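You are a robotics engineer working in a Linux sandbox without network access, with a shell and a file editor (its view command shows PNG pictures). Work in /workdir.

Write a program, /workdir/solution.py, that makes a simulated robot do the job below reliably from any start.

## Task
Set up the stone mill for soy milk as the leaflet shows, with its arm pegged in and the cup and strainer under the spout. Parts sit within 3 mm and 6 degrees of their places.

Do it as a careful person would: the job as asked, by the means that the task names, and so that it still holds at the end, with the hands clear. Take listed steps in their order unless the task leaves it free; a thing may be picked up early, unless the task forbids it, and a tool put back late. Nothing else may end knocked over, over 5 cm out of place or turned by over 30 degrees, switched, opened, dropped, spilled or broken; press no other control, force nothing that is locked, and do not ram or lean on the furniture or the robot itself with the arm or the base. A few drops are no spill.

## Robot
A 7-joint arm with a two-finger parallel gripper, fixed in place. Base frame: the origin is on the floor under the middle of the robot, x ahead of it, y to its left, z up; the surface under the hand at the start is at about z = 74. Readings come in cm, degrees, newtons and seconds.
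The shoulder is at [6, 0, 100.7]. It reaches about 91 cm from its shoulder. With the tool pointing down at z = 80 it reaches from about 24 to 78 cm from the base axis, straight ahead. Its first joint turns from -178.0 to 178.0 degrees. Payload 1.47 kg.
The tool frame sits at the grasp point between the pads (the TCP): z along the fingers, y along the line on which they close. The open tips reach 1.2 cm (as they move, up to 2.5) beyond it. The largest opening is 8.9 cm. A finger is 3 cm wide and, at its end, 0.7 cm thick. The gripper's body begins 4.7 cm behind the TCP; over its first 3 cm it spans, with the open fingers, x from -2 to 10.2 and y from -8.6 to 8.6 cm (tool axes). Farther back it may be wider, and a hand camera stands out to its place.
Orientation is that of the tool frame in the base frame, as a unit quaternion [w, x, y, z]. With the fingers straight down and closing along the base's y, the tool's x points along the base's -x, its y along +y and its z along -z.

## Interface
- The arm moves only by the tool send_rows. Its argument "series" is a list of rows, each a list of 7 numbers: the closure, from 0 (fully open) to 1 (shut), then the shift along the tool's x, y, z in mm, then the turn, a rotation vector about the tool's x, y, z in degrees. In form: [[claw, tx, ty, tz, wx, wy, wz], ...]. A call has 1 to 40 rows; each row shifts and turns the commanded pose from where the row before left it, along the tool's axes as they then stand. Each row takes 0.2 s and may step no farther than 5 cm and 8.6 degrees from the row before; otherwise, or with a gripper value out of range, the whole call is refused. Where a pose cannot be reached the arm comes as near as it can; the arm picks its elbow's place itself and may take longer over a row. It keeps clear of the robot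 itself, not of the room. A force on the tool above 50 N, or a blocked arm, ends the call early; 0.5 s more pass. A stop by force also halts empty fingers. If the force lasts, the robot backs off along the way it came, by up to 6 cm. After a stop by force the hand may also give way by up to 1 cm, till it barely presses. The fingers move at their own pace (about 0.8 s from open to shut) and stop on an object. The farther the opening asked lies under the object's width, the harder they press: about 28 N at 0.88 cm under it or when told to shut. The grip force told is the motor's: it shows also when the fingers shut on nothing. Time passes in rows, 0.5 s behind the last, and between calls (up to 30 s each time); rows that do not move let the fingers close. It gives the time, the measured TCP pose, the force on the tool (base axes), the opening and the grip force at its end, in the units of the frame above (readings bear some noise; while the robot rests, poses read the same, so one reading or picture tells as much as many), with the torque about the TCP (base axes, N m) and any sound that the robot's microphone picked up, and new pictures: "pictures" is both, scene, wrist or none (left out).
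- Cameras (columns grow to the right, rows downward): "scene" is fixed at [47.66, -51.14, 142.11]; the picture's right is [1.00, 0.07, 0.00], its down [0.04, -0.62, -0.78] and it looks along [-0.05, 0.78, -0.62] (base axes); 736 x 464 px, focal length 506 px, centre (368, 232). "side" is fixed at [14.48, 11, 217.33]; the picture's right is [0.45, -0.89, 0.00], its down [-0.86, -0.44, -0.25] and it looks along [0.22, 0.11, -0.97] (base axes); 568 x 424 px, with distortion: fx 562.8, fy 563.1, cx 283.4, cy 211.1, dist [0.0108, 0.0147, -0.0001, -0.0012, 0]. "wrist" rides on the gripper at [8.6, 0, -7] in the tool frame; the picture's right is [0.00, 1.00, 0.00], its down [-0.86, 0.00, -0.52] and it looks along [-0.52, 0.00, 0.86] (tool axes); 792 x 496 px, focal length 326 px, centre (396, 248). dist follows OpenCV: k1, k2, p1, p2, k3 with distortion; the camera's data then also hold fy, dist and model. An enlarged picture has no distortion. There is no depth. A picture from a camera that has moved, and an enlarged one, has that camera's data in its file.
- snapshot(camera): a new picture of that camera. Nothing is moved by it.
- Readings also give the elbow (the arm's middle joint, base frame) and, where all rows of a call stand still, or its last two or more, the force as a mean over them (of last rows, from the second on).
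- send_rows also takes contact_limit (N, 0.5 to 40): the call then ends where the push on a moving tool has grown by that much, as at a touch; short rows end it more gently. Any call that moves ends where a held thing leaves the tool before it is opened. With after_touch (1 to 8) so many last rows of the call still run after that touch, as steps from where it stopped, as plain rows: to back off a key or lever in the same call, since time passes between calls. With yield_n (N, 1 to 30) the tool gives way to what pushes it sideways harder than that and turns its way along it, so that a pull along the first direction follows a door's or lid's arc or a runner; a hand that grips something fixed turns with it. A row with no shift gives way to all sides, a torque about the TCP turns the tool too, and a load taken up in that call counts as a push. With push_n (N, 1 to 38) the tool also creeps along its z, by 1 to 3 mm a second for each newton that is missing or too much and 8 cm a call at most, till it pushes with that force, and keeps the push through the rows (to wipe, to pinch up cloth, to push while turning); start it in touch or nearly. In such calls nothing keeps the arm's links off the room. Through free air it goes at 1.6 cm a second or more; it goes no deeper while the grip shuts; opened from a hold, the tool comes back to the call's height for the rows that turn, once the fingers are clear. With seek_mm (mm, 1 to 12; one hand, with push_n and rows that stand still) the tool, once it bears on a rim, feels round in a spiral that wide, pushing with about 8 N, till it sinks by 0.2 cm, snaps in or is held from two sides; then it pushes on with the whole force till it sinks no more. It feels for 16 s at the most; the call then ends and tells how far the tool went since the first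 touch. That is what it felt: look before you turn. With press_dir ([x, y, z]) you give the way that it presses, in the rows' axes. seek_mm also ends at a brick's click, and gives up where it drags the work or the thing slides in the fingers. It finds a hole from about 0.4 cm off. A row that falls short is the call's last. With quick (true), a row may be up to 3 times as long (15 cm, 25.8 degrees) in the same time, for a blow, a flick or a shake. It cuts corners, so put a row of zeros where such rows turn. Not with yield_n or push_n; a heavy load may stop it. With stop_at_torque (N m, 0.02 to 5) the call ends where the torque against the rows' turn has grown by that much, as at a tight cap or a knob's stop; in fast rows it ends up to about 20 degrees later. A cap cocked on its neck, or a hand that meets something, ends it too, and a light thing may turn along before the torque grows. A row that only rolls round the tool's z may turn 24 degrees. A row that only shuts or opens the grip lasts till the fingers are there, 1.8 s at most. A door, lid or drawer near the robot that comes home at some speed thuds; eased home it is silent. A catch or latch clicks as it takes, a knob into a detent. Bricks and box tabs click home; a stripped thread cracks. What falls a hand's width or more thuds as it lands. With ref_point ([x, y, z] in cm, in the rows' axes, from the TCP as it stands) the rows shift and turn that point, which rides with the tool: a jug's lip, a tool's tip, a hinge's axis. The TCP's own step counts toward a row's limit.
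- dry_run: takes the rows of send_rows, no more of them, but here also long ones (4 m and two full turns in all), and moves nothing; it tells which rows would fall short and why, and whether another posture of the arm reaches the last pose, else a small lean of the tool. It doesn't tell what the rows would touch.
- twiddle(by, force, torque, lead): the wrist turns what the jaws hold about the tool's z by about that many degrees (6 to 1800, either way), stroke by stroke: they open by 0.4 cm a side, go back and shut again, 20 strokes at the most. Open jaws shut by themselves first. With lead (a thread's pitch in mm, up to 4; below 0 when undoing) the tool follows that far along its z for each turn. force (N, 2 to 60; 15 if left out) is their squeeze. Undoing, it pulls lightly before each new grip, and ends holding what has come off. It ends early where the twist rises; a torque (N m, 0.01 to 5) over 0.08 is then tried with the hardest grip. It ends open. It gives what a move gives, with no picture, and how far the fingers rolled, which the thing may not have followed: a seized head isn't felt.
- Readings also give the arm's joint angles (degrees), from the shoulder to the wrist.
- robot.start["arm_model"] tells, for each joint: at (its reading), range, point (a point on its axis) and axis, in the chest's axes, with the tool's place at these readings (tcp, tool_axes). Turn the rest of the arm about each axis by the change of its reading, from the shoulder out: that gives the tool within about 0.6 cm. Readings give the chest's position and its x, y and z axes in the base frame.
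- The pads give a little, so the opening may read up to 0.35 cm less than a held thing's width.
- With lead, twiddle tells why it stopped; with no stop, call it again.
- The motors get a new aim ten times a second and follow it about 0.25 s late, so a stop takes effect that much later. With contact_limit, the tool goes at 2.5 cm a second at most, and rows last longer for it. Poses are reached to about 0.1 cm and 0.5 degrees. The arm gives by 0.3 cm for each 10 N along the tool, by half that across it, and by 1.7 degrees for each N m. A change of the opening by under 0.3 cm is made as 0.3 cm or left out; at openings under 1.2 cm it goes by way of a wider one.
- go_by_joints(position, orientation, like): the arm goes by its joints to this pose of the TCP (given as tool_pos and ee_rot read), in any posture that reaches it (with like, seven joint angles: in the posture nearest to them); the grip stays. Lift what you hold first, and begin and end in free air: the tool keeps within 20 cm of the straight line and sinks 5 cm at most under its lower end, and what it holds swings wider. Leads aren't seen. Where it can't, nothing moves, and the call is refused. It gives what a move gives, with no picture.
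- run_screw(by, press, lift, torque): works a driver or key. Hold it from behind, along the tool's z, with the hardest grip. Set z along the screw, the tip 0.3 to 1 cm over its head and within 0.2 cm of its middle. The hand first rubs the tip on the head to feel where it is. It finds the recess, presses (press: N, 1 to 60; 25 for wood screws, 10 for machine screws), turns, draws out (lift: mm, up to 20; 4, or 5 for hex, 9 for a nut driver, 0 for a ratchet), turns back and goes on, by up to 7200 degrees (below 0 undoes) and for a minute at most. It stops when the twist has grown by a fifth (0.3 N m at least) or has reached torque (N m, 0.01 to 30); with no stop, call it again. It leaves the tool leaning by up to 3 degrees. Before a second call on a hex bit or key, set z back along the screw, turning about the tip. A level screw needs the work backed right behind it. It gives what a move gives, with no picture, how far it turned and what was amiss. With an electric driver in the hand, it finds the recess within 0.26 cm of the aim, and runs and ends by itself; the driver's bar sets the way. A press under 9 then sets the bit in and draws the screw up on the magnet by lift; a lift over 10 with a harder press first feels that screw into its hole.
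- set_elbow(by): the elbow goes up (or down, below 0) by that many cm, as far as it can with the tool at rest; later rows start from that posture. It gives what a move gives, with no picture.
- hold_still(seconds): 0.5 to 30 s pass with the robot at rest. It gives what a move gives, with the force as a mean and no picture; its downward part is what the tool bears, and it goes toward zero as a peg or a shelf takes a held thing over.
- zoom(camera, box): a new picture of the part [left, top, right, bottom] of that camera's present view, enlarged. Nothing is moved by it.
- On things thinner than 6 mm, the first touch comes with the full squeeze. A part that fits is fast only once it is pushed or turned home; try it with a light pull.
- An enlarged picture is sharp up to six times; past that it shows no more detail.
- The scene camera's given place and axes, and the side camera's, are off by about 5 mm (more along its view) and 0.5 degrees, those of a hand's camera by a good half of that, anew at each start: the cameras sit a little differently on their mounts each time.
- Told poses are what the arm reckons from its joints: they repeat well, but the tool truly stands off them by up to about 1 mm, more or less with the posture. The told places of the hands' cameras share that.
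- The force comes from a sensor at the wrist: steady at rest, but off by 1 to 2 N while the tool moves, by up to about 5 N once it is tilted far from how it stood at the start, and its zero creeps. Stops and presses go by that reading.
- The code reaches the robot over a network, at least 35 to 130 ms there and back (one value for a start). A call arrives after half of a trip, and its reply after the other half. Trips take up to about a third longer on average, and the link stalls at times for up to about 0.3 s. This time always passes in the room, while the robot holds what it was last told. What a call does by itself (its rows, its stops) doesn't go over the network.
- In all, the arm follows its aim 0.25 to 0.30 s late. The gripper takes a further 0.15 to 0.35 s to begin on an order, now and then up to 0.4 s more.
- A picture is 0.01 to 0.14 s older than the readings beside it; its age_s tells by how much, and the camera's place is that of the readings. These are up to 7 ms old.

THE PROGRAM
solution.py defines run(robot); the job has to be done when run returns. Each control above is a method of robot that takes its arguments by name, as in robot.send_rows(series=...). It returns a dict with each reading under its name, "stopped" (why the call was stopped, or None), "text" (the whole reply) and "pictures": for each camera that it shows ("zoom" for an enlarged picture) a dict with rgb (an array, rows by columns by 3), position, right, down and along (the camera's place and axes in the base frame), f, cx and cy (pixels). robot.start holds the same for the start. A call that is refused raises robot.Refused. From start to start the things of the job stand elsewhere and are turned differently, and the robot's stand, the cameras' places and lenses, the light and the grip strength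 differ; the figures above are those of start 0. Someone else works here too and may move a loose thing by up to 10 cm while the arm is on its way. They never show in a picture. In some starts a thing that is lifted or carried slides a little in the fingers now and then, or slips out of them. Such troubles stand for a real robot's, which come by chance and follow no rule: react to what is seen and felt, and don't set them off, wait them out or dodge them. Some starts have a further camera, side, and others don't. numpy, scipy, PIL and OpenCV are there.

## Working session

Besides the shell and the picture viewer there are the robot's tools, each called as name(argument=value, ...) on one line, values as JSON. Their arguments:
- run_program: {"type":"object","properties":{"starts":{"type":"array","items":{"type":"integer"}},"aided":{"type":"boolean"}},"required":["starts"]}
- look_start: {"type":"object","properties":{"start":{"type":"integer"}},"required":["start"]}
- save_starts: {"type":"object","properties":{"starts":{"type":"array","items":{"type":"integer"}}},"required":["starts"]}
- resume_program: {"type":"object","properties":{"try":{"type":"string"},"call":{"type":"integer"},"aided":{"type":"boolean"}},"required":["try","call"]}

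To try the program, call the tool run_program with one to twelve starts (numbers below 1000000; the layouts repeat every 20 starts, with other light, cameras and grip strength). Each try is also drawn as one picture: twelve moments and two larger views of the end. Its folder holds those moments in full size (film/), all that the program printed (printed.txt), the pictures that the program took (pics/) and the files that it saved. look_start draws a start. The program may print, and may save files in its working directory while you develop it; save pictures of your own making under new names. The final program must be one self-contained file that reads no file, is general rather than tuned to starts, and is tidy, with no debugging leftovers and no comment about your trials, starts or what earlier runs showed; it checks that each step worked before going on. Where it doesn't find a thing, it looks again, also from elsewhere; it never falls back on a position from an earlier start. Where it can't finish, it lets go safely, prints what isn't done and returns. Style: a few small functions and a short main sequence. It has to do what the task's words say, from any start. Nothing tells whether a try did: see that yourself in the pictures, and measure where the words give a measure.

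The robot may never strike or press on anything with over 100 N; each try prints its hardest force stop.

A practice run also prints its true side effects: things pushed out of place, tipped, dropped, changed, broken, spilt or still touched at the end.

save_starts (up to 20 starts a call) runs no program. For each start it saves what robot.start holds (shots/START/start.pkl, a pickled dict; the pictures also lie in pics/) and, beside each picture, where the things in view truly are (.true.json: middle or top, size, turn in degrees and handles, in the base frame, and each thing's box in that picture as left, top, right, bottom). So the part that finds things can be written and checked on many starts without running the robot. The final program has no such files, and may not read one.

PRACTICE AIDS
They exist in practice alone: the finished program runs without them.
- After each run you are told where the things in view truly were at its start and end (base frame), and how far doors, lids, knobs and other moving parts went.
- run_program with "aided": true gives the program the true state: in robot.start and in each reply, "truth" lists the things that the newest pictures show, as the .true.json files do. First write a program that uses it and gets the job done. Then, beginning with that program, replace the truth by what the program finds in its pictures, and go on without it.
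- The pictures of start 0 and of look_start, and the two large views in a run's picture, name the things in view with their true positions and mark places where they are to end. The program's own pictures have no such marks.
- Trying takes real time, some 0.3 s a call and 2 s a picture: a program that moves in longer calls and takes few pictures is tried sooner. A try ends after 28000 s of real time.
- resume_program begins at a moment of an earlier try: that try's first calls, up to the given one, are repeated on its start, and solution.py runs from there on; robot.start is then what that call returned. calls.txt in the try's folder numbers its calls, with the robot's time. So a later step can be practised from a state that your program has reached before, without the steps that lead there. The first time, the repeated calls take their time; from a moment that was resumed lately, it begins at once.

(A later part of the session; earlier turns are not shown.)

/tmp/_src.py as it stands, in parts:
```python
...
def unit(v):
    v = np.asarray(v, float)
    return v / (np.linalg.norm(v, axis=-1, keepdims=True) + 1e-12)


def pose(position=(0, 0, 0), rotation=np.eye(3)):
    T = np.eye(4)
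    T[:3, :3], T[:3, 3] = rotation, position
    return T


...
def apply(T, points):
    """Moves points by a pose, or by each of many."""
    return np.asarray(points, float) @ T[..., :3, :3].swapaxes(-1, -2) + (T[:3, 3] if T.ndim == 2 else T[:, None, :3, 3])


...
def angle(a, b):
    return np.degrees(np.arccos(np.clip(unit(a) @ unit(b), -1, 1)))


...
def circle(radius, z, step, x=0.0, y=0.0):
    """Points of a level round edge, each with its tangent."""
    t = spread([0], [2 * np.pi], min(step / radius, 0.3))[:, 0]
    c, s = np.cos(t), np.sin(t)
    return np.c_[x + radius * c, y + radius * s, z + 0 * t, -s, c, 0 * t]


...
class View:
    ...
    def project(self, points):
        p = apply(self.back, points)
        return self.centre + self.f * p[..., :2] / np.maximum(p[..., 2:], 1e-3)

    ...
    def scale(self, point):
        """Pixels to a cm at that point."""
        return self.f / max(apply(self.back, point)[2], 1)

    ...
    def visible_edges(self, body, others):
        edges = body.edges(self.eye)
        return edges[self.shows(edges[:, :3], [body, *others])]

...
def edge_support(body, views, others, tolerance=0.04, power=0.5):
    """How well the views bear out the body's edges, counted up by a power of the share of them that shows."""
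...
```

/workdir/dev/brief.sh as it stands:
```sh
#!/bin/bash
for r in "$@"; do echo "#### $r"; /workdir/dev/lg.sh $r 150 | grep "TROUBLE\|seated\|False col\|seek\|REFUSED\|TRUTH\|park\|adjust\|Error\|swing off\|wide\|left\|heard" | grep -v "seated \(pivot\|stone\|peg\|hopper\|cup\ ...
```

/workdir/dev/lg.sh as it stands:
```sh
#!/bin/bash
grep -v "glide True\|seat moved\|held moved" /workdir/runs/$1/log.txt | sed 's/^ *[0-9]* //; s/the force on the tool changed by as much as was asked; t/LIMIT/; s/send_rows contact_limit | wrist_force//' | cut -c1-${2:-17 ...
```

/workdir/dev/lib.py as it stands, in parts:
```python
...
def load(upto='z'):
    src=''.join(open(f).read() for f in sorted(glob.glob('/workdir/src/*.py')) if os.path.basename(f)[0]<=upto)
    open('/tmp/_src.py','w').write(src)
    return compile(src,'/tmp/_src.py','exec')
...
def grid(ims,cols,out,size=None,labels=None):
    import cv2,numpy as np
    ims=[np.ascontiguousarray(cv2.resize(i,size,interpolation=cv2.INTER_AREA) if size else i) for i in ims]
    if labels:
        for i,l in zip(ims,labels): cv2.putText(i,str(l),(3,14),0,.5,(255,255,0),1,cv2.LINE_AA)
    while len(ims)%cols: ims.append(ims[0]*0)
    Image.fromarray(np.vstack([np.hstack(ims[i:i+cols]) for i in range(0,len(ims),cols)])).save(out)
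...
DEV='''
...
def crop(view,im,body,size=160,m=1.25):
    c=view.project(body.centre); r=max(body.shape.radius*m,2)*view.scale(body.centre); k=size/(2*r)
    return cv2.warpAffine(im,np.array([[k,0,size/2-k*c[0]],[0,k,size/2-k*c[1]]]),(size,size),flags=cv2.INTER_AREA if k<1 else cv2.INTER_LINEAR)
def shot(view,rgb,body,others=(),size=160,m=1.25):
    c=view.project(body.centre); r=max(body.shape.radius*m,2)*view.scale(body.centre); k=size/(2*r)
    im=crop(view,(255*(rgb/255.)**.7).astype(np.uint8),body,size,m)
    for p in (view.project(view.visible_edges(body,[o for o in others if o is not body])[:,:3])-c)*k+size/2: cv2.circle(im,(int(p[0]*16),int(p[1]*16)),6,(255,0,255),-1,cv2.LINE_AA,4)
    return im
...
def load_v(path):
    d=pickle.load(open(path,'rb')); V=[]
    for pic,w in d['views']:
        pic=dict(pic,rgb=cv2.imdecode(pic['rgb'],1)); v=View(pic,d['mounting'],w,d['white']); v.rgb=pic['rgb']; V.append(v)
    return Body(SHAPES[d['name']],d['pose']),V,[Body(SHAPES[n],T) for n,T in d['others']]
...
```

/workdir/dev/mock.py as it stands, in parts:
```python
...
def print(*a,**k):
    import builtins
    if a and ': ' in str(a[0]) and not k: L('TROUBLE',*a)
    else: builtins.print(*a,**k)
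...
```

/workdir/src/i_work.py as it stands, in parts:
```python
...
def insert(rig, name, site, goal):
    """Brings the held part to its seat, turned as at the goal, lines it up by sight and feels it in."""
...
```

```bash
cd /workdir; dev/brief.sh 015_start{22,33,37,44,65,95,131} | cut -c1-150; tail -qn1 runs/015_*/log.txt
```

```text
#### 015_start22
c64  park handle
c93 park pivot
c202 swing off: from [46 -6 1 127 14 57 -2] asked [75 1 0 129 1 46 -16] got [58 1 16 128 1 47 -16]
c303 seen handle False col 0.21 edge 0.30 [1.43 60.49 76.22] tilt 88.5 yaw 102.6 | truth[0.6 60.7 75.1] 90 -176.0
c332  TRUTH MOVED stone [42.7, 28.3, 88.3] 0 -> [42.9, 28.3, 88.8] 6
c332  TRUTH MOVED arm [48.5, 25.3, 87.7] 2 -> [48.7, 25.2, 87.5] 8
c332  TRUTH MOVED peg [45.9, 26.6, 89.5] 0 -> [46.2, 26.5, 89.6] 6
c332  ! send_rows push_n seek_mm | wrist_force: [-0.8, 0.3, 5.3] | mean force: [1.49, -0.92, 6.54] | the tool went since the first touch: [0.1, -0.11,
c335  TRUTH MOVED stone [42.8, 28.2, 88.8] 5 -> [42.6, 28.3, 88.3] 0
c335  TRUTH MOVED arm [48.7, 25.2, 87.5] 7 -> [48.6, 25.3, 87.7] 2
c335  TRUTH MOVED peg [46.2, 26.4, 89.6] 5 -> [45.9, 26.6, 89.5] 0
c347 seated handle True [0.09 0.96] swivel 0.77 [-0.03 0.08 0.00]
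c370  swing off: from [14 17 6 84 -1 80 -70] asked [36 -3 2 109 0 74 -40] got [24 -3 13 108 1 74 -41]
c371  swing off: from [24 -3 13 108 1 74 -41] asked [36 -2 2 116 0 66 -40] got [24 -2 13 116 0 66 -40]
c539  seated arm True [0.20 1.13] swivel 1.05 [-0.03 0.09 -0.17]
c539  seated handle True [0.08 1.05] swivel 1.05 [-0.03 0.07 0.02]
#### 015_start33
c58  ! go_by_joints | wrist_force: [0.1, 0.3, -0.4] | stopped: the held thing left the tool; the commanded pose is now the measur |
c59  TROUBLE it has slipped out
c90  park handle
c124 seen pivot False col -0.92 edge 0.31 [9.91 55.12 74.28] tilt 138.5 yaw -168.4 | truth[5.8 53.0 74.6] 90 -43.0
c181  TRUTH MOVED peg [20.6, 69.9, 75.6] 91 -> [20.3, 68.8, 75.6] 90
c181  ! go_by_joints | wrist_force: [0.1, 0.3, -0.5] | stopped: the held thing left the tool; the commanded pose is now the measur |
c182  TROUBLE it has slipped out
c210  TROUBLE the fingers met something
c323 seated arm False [0.42 3.50] swivel -0.12 [0.41 -0.11 0.02]
c323 adjust arm
c366  REFUSED go_by_joints it found no way there; nothing moved
c367  ! send_rows | wrist_force: [0.1, -0.1, -0.5] | heard: thud | stopped in row 6: the held thing left the tool; the commanded pose is now t |
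c368  TROUBLE it has slipped out
c389 seen peg False col -0.99 edge 0.17 [19.99 64.29 75.39] tilt 89.6 yaw 89.4 | truth[29.7 80.3 74.6] 90 -137.0
c402 park peg
c521 seated handle True [0.08 0.99] swivel -0.04 [0.03 -0.05 -0.04]
c568 park cup
c581   TRUTH MOVED cup [76.7, 16.4, 77.2] 18 -> [79.3, 18.4, 77.0] 12
c582   TRUTH MOVED cup [79.3, 18.4, 77.0] 12 -> [79.5, 18.6, 76.6] 0
c582   TROUBLE the grip is not as wide as it should be
c597   seated handle True [0.08 0.76] swivel -0.38 [0.05 -0.05 -0.01]
c604 seen cup False col -0.33 edge 0.14 [77.15 17.65 76.82] tilt 156.9 yaw 3.0 | truth[79.5 18.6 76.6] 0 -71.0
c744  seated handle True [0.08 0.65] swivel -0.41 [0.03 -0.06 -0.04]
c744  seated strainer True [0.23 0.34]  [-0.13 0.18 0.05]
#### 015_start37
c164   TRUTH MOVED stone [54.0, 43.9, 88.3] 0 -> [53.6, 43.9, 88.3] 0
c283 seated handle True [0.09 0.66] swivel -0.11 [0.07 -0.03 -0.02]
c463  seated handle True [0.07 0.65] swivel 0.03 [0.06 -0.01 0.04]
#### 015_start44
c131  TRUTH MOVED arm [39.6, 38.9, 76.3] 11 -> [45.2, 34.3, 75.7] 0
c132  TRUTH MOVED arm [45.2, 34.3, 75.7] 0 -> [47.1, 33.0, 75.7] 0
c134  seen arm False col -0.99 edge 0.08 [39.59 39.01 76.29] tilt 11.3 yaw -107.0 | truth[47.1 33.0 75.7] 0 -83.0
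c134  TROUBLE it has moved
c148 swing off: from [-25 -9 -1 109 24 87 147] asked [13 -1 -0 114 10 69 101] got [-5 -1 18 114 10 69 101]
c155 swing off: from [44 5 11 124 -17 45 -68] asked [55 4 2 126 -20 43 -110] got [42 4 14 126 -21 43 -109]
c157 seen arm False col -1.00 edge 0.08 [40.06 38.52 76.26] tilt 16.7 yaw 73.4 | truth[47.1 33.0 75.7] 0 -83.0
c306 swing off: from [6 -5 -9 116 18 82 -94] asked [-14 -1 -3 116 33 88 -64] got [-1 -1 -16 116 33 88 -64]
c308 seated handle True [0.04 0.48] swivel -0.04 [-0.01 0.04 0.01]
c490  seated handle True [0.05 0.78] swivel 0.34 [-0.03 0.04 -0.00]
#### 015_start65
c32  swing off: from [-44 3 -12 98 5 76 123] asked [-7 -1 -5 100 -1 81 123] got [-21 -1 8 101 -1 81 122]
c190 park peg
c307 seated handle True [0.04 0.47] swivel 0.28 [-0.03 0.01 -0.02]
c316 seen hopper False col 0.75 edge 0.25 [55.56 -36.53 76.22] tilt 98.6 yaw 176.2 | truth[55.3 -35.5 76.3] 72 -103.0
c449 swing off: from [-7 5 5 110 -14 54 -130] asked [-50 1 1 111 3 71 -140] got [-31 1 -18 112 3 71 -140]
c471  swing off: from [-49 -5 13 116 2 69 -130] asked [-32 2 5 109 1 70 -89] got [-44 2 18 109 0 70 -89]
c507  swing off: from [-12 12 1 83 1 93 8] asked [-40 0 -0 99 25 84 5] got [-29 0 -12 99 25 84 5]
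c509  seated handle True [0.10 0.63] swivel 0.35 [-0.09 -0.04 -0.02]
#### 015_start95
c55  swing off: from [35 -1 6 145 32 41 -98] asked [53 3 1 137 -0 40 -131] got [40 3 13 137 -1 40 -130]
c203 seated arm True [0.20 1.24] swivel 0.24 [-0.01 0.18 -0.09]
c257 swing off: from [-24 9 -1 108 30 91 -71] asked [7 2 -1 117 17 75 -86] got [-7 2 14 116 17 76 -85]
c266  swing off: from [15 -7 -2 145 50 55 -60] asked [43 1 -0 134 -0 45 -62] got [28 2 15 134 -1 45 -61]
c302 seated handle True [0.11 0.31] swivel 0.19 [-0.05 0.02 -0.10]
c487  swing off: from [3 -8 -1 111 9 87 -88] asked [41 -2 0 100 -21 95 -134] got [22 -2 18 100 -21 94 -134]
c489  seated handle True [0.02 0.39] swivel 0.36 [0.01 0.01 -0.01]
#### 015_start131
c170 swing off: from [31 -11 -1 133 47 56 -36] asked [60 2 -1 124 26 51 -43] got [44 2 15 124 25 51 -42]
c251  TRUTH MOVED stone [42.9, 39.1, 88.3] 0 -> [41.2, 40.4, 90.4] 34
c251  TRUTH MOVED arm [36.8, 41.9, 87.7] 2 -> [36.3, 42.7, 86.2] 36
c251  TRUTH MOVED peg [39.5, 40.7, 89.5] 0 -> [37.7, 42.2, 89.4] 36
c251  ! send_rows push_n seek_mm | wrist_force: [-0.5, 0.0, 2.8] | mean force: [-0.84, 0.46, 4.34] | the tool went since the first touch: [-0.36, 0.35
c254  TRUTH MOVED pivot [42.7, 39.2, 85.6] 0 -> [42.8, 39.1, 85.6] 5
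c254  TRUTH MOVED stone [41.2, 40.4, 90.4] 34 -> [42.5, 39.1, 88.9] 8
c254  TRUTH MOVED arm [36.3, 42.7, 86.2] 36 -> [36.7, 42.4, 87.4] 9
c254  TRUTH MOVED peg [37.7, 42.2, 89.4] 35 -> [39.0, 41.0, 89.6] 8
c255  TRUTH MOVED stone [42.5, 39.1, 88.9] 8 -> [42.8, 39.0, 88.3] 0
c255  TRUTH MOVED arm [36.7, 42.4, 87.4] 9 -> [36.8, 42.3, 87.7] 2
c255  TRUTH MOVED peg [39.0, 41.0, 89.6] 8 -> [39.4, 40.8, 89.5] 0
c266 seen handle False col 0.21 edge 0.36 [33.36 43.86 87.65] tilt 25.3 yaw -132.5 | truth[33.8 44.0 90.6] 2 -132.0
c282 seated handle False [0.31 1.11] swivel -2.27 [0.04 -0.29 -0.10]
c320 seated handle True [0.17 2.19] swivel 0.37 [-0.13 0.07 -0.06]
c410  TRUTH MOVED strainer [58.6, -1.0, 76.7] 0 -> [59.9, 5.7, 76.7] 0
c412  seen strainer False col -0.99 edge 0.03 [58.49 -1.04 76.64] tilt 0.2 yaw -165.0 | truth[59.9 5.7 76.7] 0 83.0
c412  TROUBLE it has moved
c418   swing off: from [33 -0 -9 96 15 88 96] asked [14 -3 -0 103 23 90 143] got [27 -4 -12 103 23 90 144]
c427   seated arm False [0.57 4.51] swivel 0.42 [0.11 -0.57 -0.00]
c427   seated peg True [0.23 2.31]  [0.02 -0.23 0.03]
c427   seated handle True [0.10 1.21] swivel 0.42 [-0.09 0.05 0.03]
c437 seated arm False [0.24 1.33] swivel 0.17 [0.16 0.03 -0.18]
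c437 adjust arm
c468 seen strainer False col -0.83 edge 0.10 [59.02 -0.48 75.13] tilt 13.6 yaw 0.1 | truth[59.9 5.7 76.7] 0 83.0
c552  ! send_rows push_n seek_mm | wrist_force: [0.0, 0.2, 0.7] | mean force: [-1.05, -0.7, 5.68] | the tool went since the first touch: [-0.24, -0.2,
c568  swing off: from [34 -3 -6 100 11 86 100] asked [14 -4 -0 103 23 90 143] got [26 -4 -11 103 23 90 144]
c574  seated handle True [0.07 0.19] swivel 0.09 [-0.00 0.07 0.03]
 1749 c723 end 1246.2 cpu 343 MB 264
 1564 c574 end 985.4 cpu 264 MB 244
 1468 c539 end 921.8 cpu 251 MB 266
 1934 c744 end 1274.2 cpu 364 MB 285
 1314 c463 end 823.9 cpu 207 MB 242
 1288 c490 end 831.7 cpu 215 MB 250
 1351 c509 end 851.3 cpu 219 MB 276
 1254 c489 end 800.7 cpu 183 MB 251
```

```bash
cd /workdir; dev/lg.sh 015_start118 160 | sed -n '/===== arm/,$p' | head -90
```

```text
c128 ===== arm
c135 seen arm True col 0.90 edge 0.83 [21.97 71.98 74.63] tilt 0.2 yaw -35.7 | truth[21.8 72.0 74.7] 180 -36.0
c135 plan arm 2 2.81 g 1.51 w 1.8 gap 0.8 tilt 45 beta 45 at [5.55 0.00 2.57]
c135 take_hold arm
c136  grip 3.4 -> 3.36 0.1 F [1.3 -0.4 -0.3]
c141  seen arm True col 0.82 edge 0.86 [21.95 71.98 74.65] tilt 0.2 yaw -35.7 | truth[21.8 72.0 74.7] 180 -36.0
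c142  TRUTH MOVED arm [21.8, 72.0, 74.7] 180 -> [19.2, 81.4, 74.7] 180
c145  grip 0 -> 0.0 18.9 F [2.8 -0.8 0.2]
c146  grip 3.4 -> 3.4 0.1 F [2.8 -0.8 0.2]
c146  TROUBLE the grip is not as wide as it should be
c146 recover arm
c146  survey_mill
c154   swing off: from [39 6 6 89 -0 84 -57] asked [59 3 -1 93 -12 86 -102] got [44 3 15 93 -13 86 -102]
c155   swing off: from [44 3 15 93 -13 86 -102] asked [72 1 0 98 -24 88 -147] got [50 1 22 98 -24 88 -147]
c161   seen basin True col 0.75 edge 0.64 [44.93 36.26 79.88] tilt 0.1 yaw -153.3 | truth[44.8 36.3 79.9] 0 -153.0
c161   seen stone True col 0.85 edge 0.60 [48.88 38.21 88.23] tilt 0.3 yaw 116.9 | truth[48.7 38.2 88.3] 0 117.0
c161   seated stone True [0.14 0.32]  [-0.03 -0.07 -0.11]
c170 seen arm False col -0.89 edge 0.05 [22.18 71.99 75.28] tilt 12.4 yaw -35.0 | truth[19.2 81.4 74.7] 180 -43.0
c170 find arm 1.09 [19.3 81.4 74.7]
c170 plan arm 2 30.00
c170 plan arm 1 30.00
c170 make_room arm
c170  plan arm 1 30.00
c170  plan arm 1 30.00
c170  drag arm
c180  seen peg True col 0.90 edge 0.87 [15.56 52.51 75.55] tilt 90.2 yaw -130.3 | truth[15.4 52.5 75.6] 90 -130.0
c180  park peg
c180   plan peg 2 2.26 g 1.45 w 1.2 gap 0.8 tilt 0 beta 90 at [2.07 -0.00 2.74]
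c180   take_hold peg
c181    grip 2.8 -> 2.8 0.1 F [-2.1 0.4 -0.5]
c186    seen peg True col 0.93 edge 0.86 [15.57 52.49 75.55] tilt 90.1 yaw 139.7 | truth[15.4 52.5 75.6] 90 -130.0
c190    grip 0 -> 1.2 23.3 F [-0.5 0.0 -0.7]
c190   set_down
c196    seen peg True col 0.66 edge 0.84 [23.61 51.15 77.78] tilt 89.0 yaw 78.5 | truth[23.5 51.2 77.8] 89 -19.0
c198    ! : [-0.4, 0.1, -0.5] | stopped in row 21: LIMIT |
c199    glide False miss [0.0 1.1 2.2] [0.1 -0.1 -0.2] F [-0.5 0.1 -0.3]
c200    grip 2.8 -> 2.8 0.1 F [-0.5 0.2 -0.5]
c208 seen arm True col 0.92 edge 0.85 [19.34 81.37 74.65] tilt 0.4 yaw -42.6 | truth[19.2 81.4 74.7] 180 -43.0
c208 plan arm 2 30.00
c208 plan arm 1 30.00
c208 make_room arm
c208  plan arm 1 30.00
c208  plan arm 1 30.00
c208  drag arm
c215  seen peg True col 0.89 edge 0.86 [23.62 51.32 75.53] tilt 89.9 yaw 86.0 | truth[23.5 51.3 75.6] 90 -19.0
c215  park peg
c215   plan peg 2 2.78 g 2.08 w 1.2 gap 0.8 tilt 0 beta 90 at [2.22 -0.00 2.74]
c215   take_hold peg
c216    grip 2.8 -> 2.8 0.1 F [-2.1 0.6 -0.8]
c219    seen peg True col 0.92 edge 0.88 [23.61 51.32 75.54] tilt 89.8 yaw 70.8 | truth[23.5 51.3 75.6] 90 -19.0
c223    grip 0 -> 1.2 23.5 F [-0.5 -0.1 -1.0]
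c223   set_down
c227    seen peg True col 0.74 edge 0.88 [12.99 53.33 77.76] tilt 89.9 yaw 113.4 | truth[12.9 53.3 77.8] 90 -8.0
c229    ! : [-0.8, 0.0, -0.4] | stopped in row 20: LIMIT |
c230    glide False miss [0.3 0.5 2.8] [-0.1 -0.0 -0.1] F [-0.4 0.4 -0.3]
c231    grip 2.8 -> 2.8 0.1 F [-0.6 -0.1 -0.4]
c238 seen arm True col 0.92 edge 0.82 [19.36 81.37 74.61] tilt 0.3 yaw -42.7 | truth[19.2 81.4 74.7] 180 -43.0
c238 plan arm 2 30.00
c238 plan arm 1 30.00
c238 make_room arm
c238  plan arm 1 30.00
c238  plan arm 1 30.00
c238  drag arm
c247  seen peg True col 0.91 edge 0.86 [12.85 53.42 75.60] tilt 90.2 yaw -113.6 | truth[12.7 53.4 75.6] 90 -7.0
c247  park peg
c247   plan peg 2 2.62 g 1.45 w 1.2 gap 0.8 tilt 0 beta 90 at [2.07 -0.00 2.74]
c247   take_hold peg
c248    grip 2.8 -> 2.8 0.0 F [-2.4 0.5 -0.7]
c252    seen peg True col 0.92 edge 0.89 [12.84 53.44 75.60] tilt 90.1 yaw -97.1 | truth[12.7 53.4 75.6] 90 -7.0
c256    grip 0 -> 1.2 22.7 F [-0.3 -0.2 -0.1]
c256   set_down
c260    seen peg True col 0.64 edge 0.90 [21.51 53.33 77.64] tilt 90.2 yaw -136.7 | truth[21.4 53.3 77.6] 90 -16.0
c262    ! : [-0.1, -0.1, 0.3] | stopped in row 19: LIMIT |
c263    glide False miss [0.6 0.3 3.6] [0.2 -0.2 -0.3] F [-0.3 0.0 0.1]
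c264    grip 2.8 -> 2.8 0.1 F [-0.2 -0.4 -0.4]
c271 seen arm True col 0.91 edge 0.83 [19.33 81.37 74.66] tilt 0.0 yaw -42.7 | truth[19.2 81.4 74.7] 180 -43.0
c271 plan arm 2 30.00
c271 plan arm 1 30.00
c271 make_room arm
c271  plan arm 1 30.00
c271  plan arm 1 30.00
c271  drag arm
c281  seen peg True col 0.91 edge 0.86 [21.52 53.25 75.53] tilt 90.5 yaw -122.8 | truth[21.4 53.3 75.6] 90 -17.0
c281  park peg
c281   plan peg 2 3.02 g 2.08 w 1.2 gap 0.8 tilt 0 beta 90 at [2.22 -0.00 2.74]
c281   take_hold peg
c282    grip 2.8 -> 2.8 0.1 F [-0.8 -0.2 0.1]
c287    seen peg True col 0.90 edge 0.86 [21.52 53.26 75.54] tilt 90.4 yaw -106.6 | truth[21.4 53.3 75.6] 90 -17.0
c291    grip 0 -> 1.2 23.2 F [-0.3 0.0 0.1]
c291   set_down
```

```bash
cd /workdir; f(){ sed 's/^ *[0-9]* //; s/the force on the tool changed by as much as was asked; t/LIMIT/' runs/$1/log.txt | awk -v a=$2 -v b=$3 '{n=substr($1,2)+0; if(n>=a&&n<=b)print}' | cut -c1-${4:-165}; }; declare -f f > dev/f.sh; f 015_start22 303 333 | grep -v "glide True"; echo; f 015_start131 228 251
```

```text
c303 seen handle False col 0.21 edge 0.30 [1.43 60.49 76.22] tilt 88.5 yaw 102.6 | truth[0.6 60.7 75.1] 90 -176.0
c303 find handle 1.78 [0.5 60.7 75.1]
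c303 plan handle 2 3.22 g 0.89 w 2.2 gap 0.8 tilt 15 beta 75 at [1.89 0.00 4.70]
c303 take_hold handle
c304  grip 3.8 -> 3.81 0.0 F [-0.2 -0.1 0.0]
c310  seen handle True col 0.88 edge 0.65 [0.48 60.67 75.13] tilt 90.0 yaw 93.7 | truth[0.6 60.7 75.1] 90 -176.0
c314  grip 0 -> 2.11 24.7 F [-0.1 0.0 0.1]
c314 insert handle
c322  seen handle True col 0.80 edge 0.65 [51.40 22.97 93.58] tilt 2.2 yaw -88.9 | truth[51.4 23.2 93.3] 3 76.0
c322  held moved [1.3 0.5 -3.8] [-0.1 -2.8 -0.1] w 2.11
c324  seen arm True col 0.78 edge 0.85 [48.53 25.11 87.67] tilt 179.1 yaw -28.8 | truth[48.5 25.2 87.7] 1 -29.0
c324  seat moved [0.1 0.7 0.0]mm[-0.0 0.0 0.2]
c327  seen handle True col 0.81 edge 0.64 [51.55 23.40 92.75] tilt 0.9 yaw -88.9 | truth[51.5 23.7 92.5] 1 76.0
c327  held moved [-0.1 -0.1 -0.0] [0.0 -0.2 0.1] w 2.11
c330  ! send_rows contact_limit | wrist_force: [0.4, -0.2, 1.1] | stopped in row 16: LIMIT |
c331  glide False miss [0.5 0.6 5.6] [-0.1 -0.1 0.4] F [0.4 0.0 1.3]
c332  TRUTH MOVED stone [42.7, 28.3, 88.3] 0 -> [42.9, 28.3, 88.8] 6
c332  TRUTH MOVED arm [48.5, 25.3, 87.7] 2 -> [48.7, 25.2, 87.5] 8
c332  TRUTH MOVED peg [45.9, 26.6, 89.5] 0 -> [46.2, 26.5, 89.6] 6
c332  ! send_rows push_n seek_mm | wrist_force: [-0.8, 0.3, 5.3] | mean force: [1.49, -0.92, 6.54] | the tool went since the first touch: [0.1, -0.11, -0.46] | stopp
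c333  square_up

c231  seen handle True col 0.63 edge 0.66 [19.47 40.16 78.59] tilt 0.2 yaw -120.0 | truth[19.6 40.2 78.6] 0 -129.0
c232  glide True miss [-0.2 -0.0 -0.3] [0.1 0.1 -0.2] F [0.1 0.2 -0.3]
c233  glide True miss [0.2 -0.1 0.3] [0.1 -0.4 0.2] F [0.1 0.1 -0.2]
c234  glide True miss [0.3 -0.1 -0.7] [0.1 0.1 0.2] F [0.1 -0.1 -0.2]
c235  grip 0 -> 2.16 24.1 F [0.2 -0.2 0.0]
c235 insert handle
c236  glide True miss [0.1 0.3 0.9] [0.1 0.1 -0.0] F [0.2 0.2 -0.2]
c241  seen handle True col 0.72 edge 0.68 [33.30 43.19 93.16] tilt 2.5 yaw -129.7 | truth[33.5 43.5 93.7] 2 -138.0
c241  held moved [-3.2 0.0 4.2] [-0.2 -1.1 0.0] w 2.16
c243  seen arm True col 0.90 edge 0.81 [36.77 41.93 87.85] tilt 177.5 yaw 155.6 | truth[36.8 41.9 87.7] 1 155.0
c243  seat moved [-0.2 -1.1 -0.4]mm[-0.0 0.0 0.4]
c244  glide True miss [-0.1 -0.1 -0.5] [-0.1 -0.4 -0.3] F [0.2 0.0 -0.4]
c246  seen handle True col 0.74 edge 0.66 [33.51 43.46 92.78] tilt 2.8 yaw -129.7 | truth[33.7 43.7 93.3] 3 -138.0
c246  held moved [-0.0 0.0 0.1] [-0.1 0.1 -0.0] w 2.16
c247  glide True miss [0.1 0.4 0.4] [-0.0 0.3 0.2] F [0.4 0.0 -0.3]
c248  glide True miss [0.0 0.3 -0.2] [-0.0 0.3 0.2] F [-0.1 0.0 -0.5]
c249  ! send_rows contact_limit | wrist_force: [-0.1, 0.2, 1.3] | stopped in row 13: LIMIT |
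c250  glide False miss [0.7 0.2 9.5] [-0.1 -0.2 0.3] F [0.1 0.0 0.9]
c251  TRUTH MOVED stone [42.9, 39.1, 88.3] 0 -> [41.2, 40.4, 90.4] 34
c251  TRUTH MOVED arm [36.8, 41.9, 87.7] 2 -> [36.3, 42.7, 86.2] 36
c251  TRUTH MOVED peg [39.5, 40.7, 89.5] 0 -> [37.7, 42.2, 89.4] 36
c251  ! send_rows push_n seek_mm | wrist_force: [-0.5, 0.0, 2.8] | mean force: [-0.84, 0.46, 4.34] | the tool went since the first touch: [-0.36, 0.35, -3.87] | stop
```

```bash
cd /workdir; . dev/f.sh; f 015_start33 45 60; echo; f 015_start33 168 182| grep -v "glide True"; echo; f 015_start33 200 211; echo; f 015_start33 352 368 | grep -v "glide True"; echo; f 015_start33 560 582; ls runs/015_start33/ | grep -v "pkl\|jpg"
```

```text
c47 seen pivot True col 0.69 edge 0.82 [9.77 54.46 76.43] tilt 0.6 yaw -0.0 | truth[9.8 54.6 76.4] 0 34.0
c47 plan pivot 2 2.27 g 1.45 w 1.2 gap 0.8 tilt 1 beta 180 at [-0.16 0.00 -1.15]
c47 take_hold pivot
c48  grip 2.8 -> 2.81 0.0 F [0.2 0.1 -0.3]
c51  seen pivot True col 0.90 edge 0.92 [9.77 54.45 76.43] tilt 179.4 yaw -165.0 | truth[9.8 54.6 76.4] 0 34.0
c52  glide True miss [-0.2 -0.1 0.1] [-0.0 0.1 -0.1] F [0.0 0.2 -0.3]
c53  glide True miss [-0.2 0.1 -0.0] [-0.0 0.1 -0.1] F [0.2 0.5 -0.2]
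c54  glide True miss [0.0 -0.3 0.2] [0.4 0.0 0.4] F [0.0 0.3 0.0]
c55  grip 0 -> 1.17 28.4 F [-0.1 0.3 0.0]
c55 insert pivot
c56  glide True miss [-0.5 0.5 0.2] [-0.0 -0.0 0.1] F [0.2 0.5 -0.3]
c58  ! go_by_joints | wrist_force: [0.1, 0.3, -0.4] | stopped: the held thing left the tool; the commanded pose is now the measur |
c59  TROUBLE it has slipped out
c59 recover pivot
c59  survey_mill

c171 seen stone True col 0.84 edge 0.63 [24.92 55.97 77.36] tilt 0.2 yaw -142.7 | truth[24.9 56.1 77.5] 0 -142.0
c171 plan stone 2 1.72 g 1.27 w 5.2 gap 0.8 tilt 0 beta 0 at [-0.65 0.17 5.94]
c171 take_hold stone
c172  grip 6.8 -> 6.84 0.0 F [0.1 0.2 -0.4]
c175  seen stone True col 0.52 edge 0.72 [24.90 55.96 77.41] tilt 0.1 yaw -142.7 | truth[24.9 56.1 77.5] 0 -142.0
c179  grip 0 -> 5.04 27.9 F [0.0 -0.1 0.4]
c179 insert stone
c181  TRUTH MOVED peg [20.6, 69.9, 75.6] 91 -> [20.3, 68.8, 75.6] 90
c181  ! go_by_joints | wrist_force: [0.1, 0.3, -0.5] | stopped: the held thing left the tool; the commanded pose is now the measur |
c182  TROUBLE it has slipped out
c182 recover stone
c182  survey_mill

c205 seen stone True col 0.70 edge 0.32 [24.46 56.31 74.52] tilt 5.0 yaw -10.8 | truth[24.9 56.5 77.5] 0 -141.0
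c205 plan stone 2 1.66 g 1.27 w 5.2 gap 0.8 tilt 5 beta 0 at [0.65 0.17 5.94]
c205 take_hold stone
c206  grip 6.8 -> 6.76 0.1 F [0.1 0.0 -0.6]
c209  seen stone True col 0.71 edge 0.28 [24.41 56.29 74.57] tilt 5.0 yaw -10.8 | truth[24.9 56.5 77.5] 0 -141.0
c210  ! send_rows contact_limit | wrist_force: [0.1, -0.2, 0.4] | stopped in row 5: LIMITh |
c210  glide False miss [-0.6 -0.4 11.9] [-0.2 -0.2 0.0] F [0.1 -0.2 0.4]
c210  TROUBLE the fingers met something
c210 recover stone
c210  survey_mill

c354 seen peg True col 0.91 edge 0.82 [20.30 68.70 75.64] tilt 89.8 yaw 80.0 | truth[20.3 68.8 75.6] 90 81.0
c354 plan peg 2 3.95 g 1.54 w 1.2 gap 0.8 tilt 0 beta 90 at [2.07 -0.00 4.36]
c354 take_hold peg
c355  grip 2.8 -> 2.81 0.1 F [0.2 -0.3 -0.6]
c359  seen peg True col 0.93 edge 0.87 [20.31 68.70 75.63] tilt 89.8 yaw 169.9 | truth[20.3 68.8 75.6] 90 81.0
c363  grip 0 -> 1.2 27.6 F [0.1 -0.3 -0.5]
c363 insert peg
c366  REFUSED go_by_joints it found no way there; nothing moved
c367  ! send_rows | wrist_force: [0.1, -0.1, -0.5] | heard: thud | stopped in row 6: the held thing left the tool; the commanded pose is now t |
c368  TROUBLE it has slipped out
c368 recover peg
c368  survey_mill

c560 seen hopper True col 0.92 edge 0.74 [40.55 42.68 91.71] tilt 0.3 yaw 10.8 | truth[40.5 42.8 91.7] 0 -154.0
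c560 seen stone True col 0.67 edge 0.67 [40.57 42.69 88.23] tilt 0.3 yaw -64.4 | truth[40.6 42.8 88.3] 0 -65.0
c560 seat moved [0.1 0.2 0.1]mm[-0.0 0.0 -0.1]
c560 seated hopper True [0.02 0.33]  [0.00 -0.02 0.01]
c560 ===== cup
c568 seen cup True col 0.40 edge 0.44 [77.10 17.07 77.99] tilt 162.0 yaw 1.0 | truth[76.6 16.4 77.2] 19 -82.0
c568 plan cup 2 30.00
c568 plan cup 1 2.21 g 1.94 w 5.4 gap 0.8 tilt 18 beta 180 at [0.24 -0.00 0.31]
c568 park cup
c568  plan cup 2 30.00
c568  plan cup 2 30.00
c568  plan cup 2 3.32 g 1.78 w 5.3 gap 0.8 tilt 67 beta 105 at [0.58 -0.00 0.48]
c568  plan cup 2 30.00
c568  plan cup 2 30.00
c568  plan cup 2 30.00
c568  plan cup 2 3.19 g 1.78 w 5.3 gap 0.8 tilt 67 beta 105 at [0.58 -0.00 0.48]
c568  plan cup 2 30.00
c568  plan cup 2 30.00
c568  plan cup 2 30.00
c568  plan cup 2 3.94 g 1.78 w 5.3 gap 0.8 tilt 67 beta 105 at [0.58 -0.00 0.48]
c568  plan cup 2 30.00
c568  take_hold cup
c569   grip 6.9 -> 6.92 0.1 F [-0.3 0.1 -0.9]
c577   seen cup True col 0.83 edge 0.38 [77.06 17.05 77.98] tilt 162.1 yaw 131.6 | truth[76.6 16.4 77.2] 19 -82.0
c578   glide True miss [0.0 0.1 -0.4] [0.2 -0.1 -0.1] F [-0.2 0.0 -0.8]
c579   glide True miss [-0.6 0.1 0.1] [-0.2 -0.0 -0.2] F [-0.3 0.0 -0.7]
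c580   glide True miss [0.5 -1.1 0.3] [0.2 0.0 0.4] F [-0.3 0.0 -0.7]
c581   TRUTH MOVED cup [76.7, 16.4, 77.2] 18 -> [79.3, 18.4, 77.0] 12
c581   grip 0 -> 0.88 28.2 F [-0.3 0.0 -0.1]
c582   TRUTH MOVED cup [79.3, 18.4, 77.0] 12 -> [79.5, 18.6, 76.6] 0
c582   grip 6.9 -> 6.89 0.1 F [-0.1 -0.1 -0.9]
c582   TROUBLE the grip is not as wide as it should be
c582 recover cup
c582  survey_mill
calls.txt
film
film.png
log.txt
pics
printed.txt
solution.py
```

```bash
cd /workdir; cat > dev/held_err.py <<'E'
import sys,re,glob,numpy as np
for n in 'pivot stone arm peg handle hopper cup strainer spout'.split():
    out=[]
    for d in sorted(glob.glob('/workdir/runs/'+sys.argv[1]+'_start*')):
        Ls=open(d+'/log.txt').read().split('\n'); k=0
        for a,b in zip(Ls,Ls[1:]):
            if 'held moved' in b and f' seen {n} ' in a:
                m=re.search(r'c(\d+) +seen (\w+) (\w+) col (\S+) edge (\S+) \[(.*?)\].*truth\[(.*?)\]',a)
                if not m: continue
                e=np.array(m[6].split(),float)-np.array(m[7].split(),float); mv=re.findall(r'\[(.*?)\]',b); t=np.linalg.norm(np.array(mv[0].split(),float)); r=np.linalg.norm(np.array(mv[1].split(),float))
                if t>1.8 or r>3 or np.linalg.norm(e)>.3: out.append(f'  {d.split("start")[1]} c{m[1]} e{m[5]} err {(e*10).round().astype(int)} moved [{mv[0]}] [{mv[1]}]')
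    print(n,*out,sep='\n')
E
python3 dev/held_err.py 015
cat > /tmp/p3.py <<'E'
import sys; sys.path.insert(0,'/workdir/dev')
from lib import *
exec(load('z')); exec(DEV)
ims=[];lab=[]
for f in ['015_start22/v322_handle','015_start131/v241_handle']:
    b,V,O=load_v(f'/workdir/runs/{f}.pkl'); v=V[0]
    ims+=[crop(v,(255*(v.rgb/255.)**.7).astype(np.uint8),b,450,1.1),shot(v,v.rgb,b,O,450,1.1)]
grid(ims,2,'/tmp/o.png')
E
python3 /tmp/p3.py
```

```text
pivot
stone
  22 c182 e0.62 err [ 0 -1 -1] moved [-0.5 0.4 8.1] [0.1 0.2 -0.2]
arm
  37 c167 e0.86 err [1 0 0] moved [-0.8 -0.0 0.5] [-0.5 -5.5 -0.4]
  95 c163 e0.88 err [ 0 -1  1] moved [0.2 0.2 1.8] [0.1 -0.5 0.0]
  95 c180 e0.85 err [ 0 -2  0] moved [-1.3 -0.1 2.1] [0.5 -5.4 -0.7]
peg
  33 c451 e0.76 err [0 0 0] moved [-0.9 0.0 -1.8] [0.0 2.0 0.5]
handle
  131 c241 e0.68 err [-2 -3 -5] moved [-3.2 0.0 4.2] [-0.2 -1.1 0.0]
  131 c246 e0.66 err [-2 -2 -5] moved [-0.0 0.0 0.1] [-0.1 0.1 -0.0]
  22 c322 e0.65 err [ 0 -2  3] moved [1.3 0.5 -3.8] [-0.1 -2.8 -0.1]
  22 c327 e0.64 err [ 0 -3  2] moved [-0.1 -0.1 -0.0] [0.0 -0.2 0.1]
  33 c499 e0.71 err [ 0 -1  0] moved [1.6 0.3 -1.3] [-0.0 0.4 -0.0]
hopper
  37 c304 e0.68 err [1 0 0] moved [-0.1 -0.2 -3.5] [0.0 -0.8 -0.0]
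cup
  22 c418 e0.88 err [ 0 -1  1] moved [1.7 -0.1 -0.4] [1.2 5.3 0.0]
  37 c349 e0.63 err [1 1 1] moved [1.2 -0.4 0.2] [0.3 3.0 0.3]
  44 c370 e0.85 err [-1  1  0] moved [-0.4 1.3 0.5] [-2.4 2.6 -0.0]
strainer
spout
  37 c433 e0.80 err [1 0 1] moved [-1.0 -0.3 2.0] [0.0 -3.2 -0.1]
```

View /tmp/o.png

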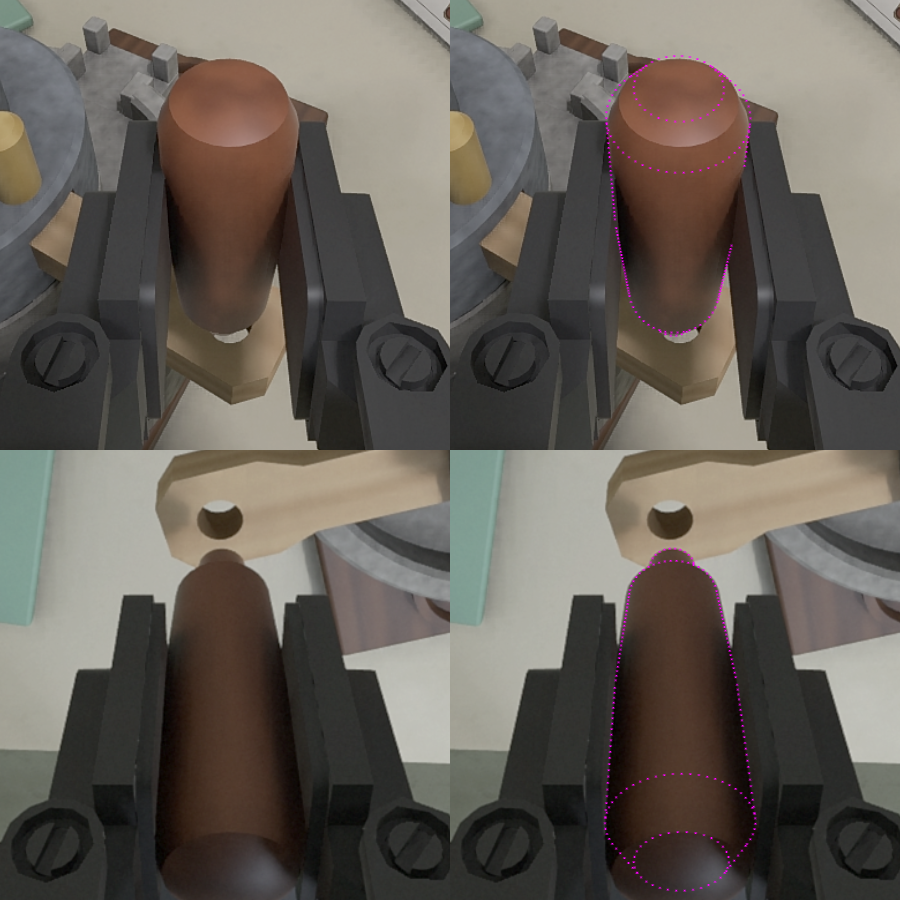

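```bash
cd /workdir; cat > /tmp/p3.py <<'E'
import sys; sys.path.insert(0,'/workdir/dev')
from lib import *
exec(load('z')); exec(DEV)
c=[]
for f in sorted(glob.glob('/workdir/runs/01[35]*/v*_handle.pkl')):
    b,V,O=load_v(f)
    for v in V:
        a=angle(b.pose[:3,2],v.eye-apply(b.pose,(0,0,7)))
        if 70<a<100 and edge_support(b,[v],O,power=0)>.55: c.append((v.scale(b.centre),a,f,b,v,O))
c.sort(key=lambda x:-x[0]); ims=[]
for s,a,f,b,v,O in c[:12:2]:
    print(round(s),round(a),f)
    p=apply(b.pose,(0,0,5.6)); c0=v.project(p); up=unit(v.project(apply(b.pose,(0,0,6.6)))-c0); k=85/v.scale(p)
    R=np.array([[-up[1],up[0]],[-up[0],-up[1]]])*k; M=np.c_[R,np.array([140,200])-R@c0]
    im=cv2.warpAffine((255*(v.rgb/255.)**.6).astype(np.uint8),M,(280,400),flags=cv2.INTER_CUBIC); im2=im.copy()
    for q in v.project(v.visible_edges(b,O)[:,:3])@M[:,:2].T+M[:,2]: cv2.circle(im2,(int(q[0]*16),int(q[1]*16)),10,(255,0,255),-1,cv2.LINE_AA,4)
    ims+=[im,im2]
grid(ims,6,'/tmp/o.png')
E
python3 /tmp/p3.py
```

```text
47 71 /workdir/runs/013_start1/v510_handle.pkl
43 87 /workdir/runs/015_start33/v481_handle.pkl
43 99 /workdir/runs/013_start2/v056_handle.pkl
42 86 /workdir/runs/013_start10/v486_handle.pkl
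```

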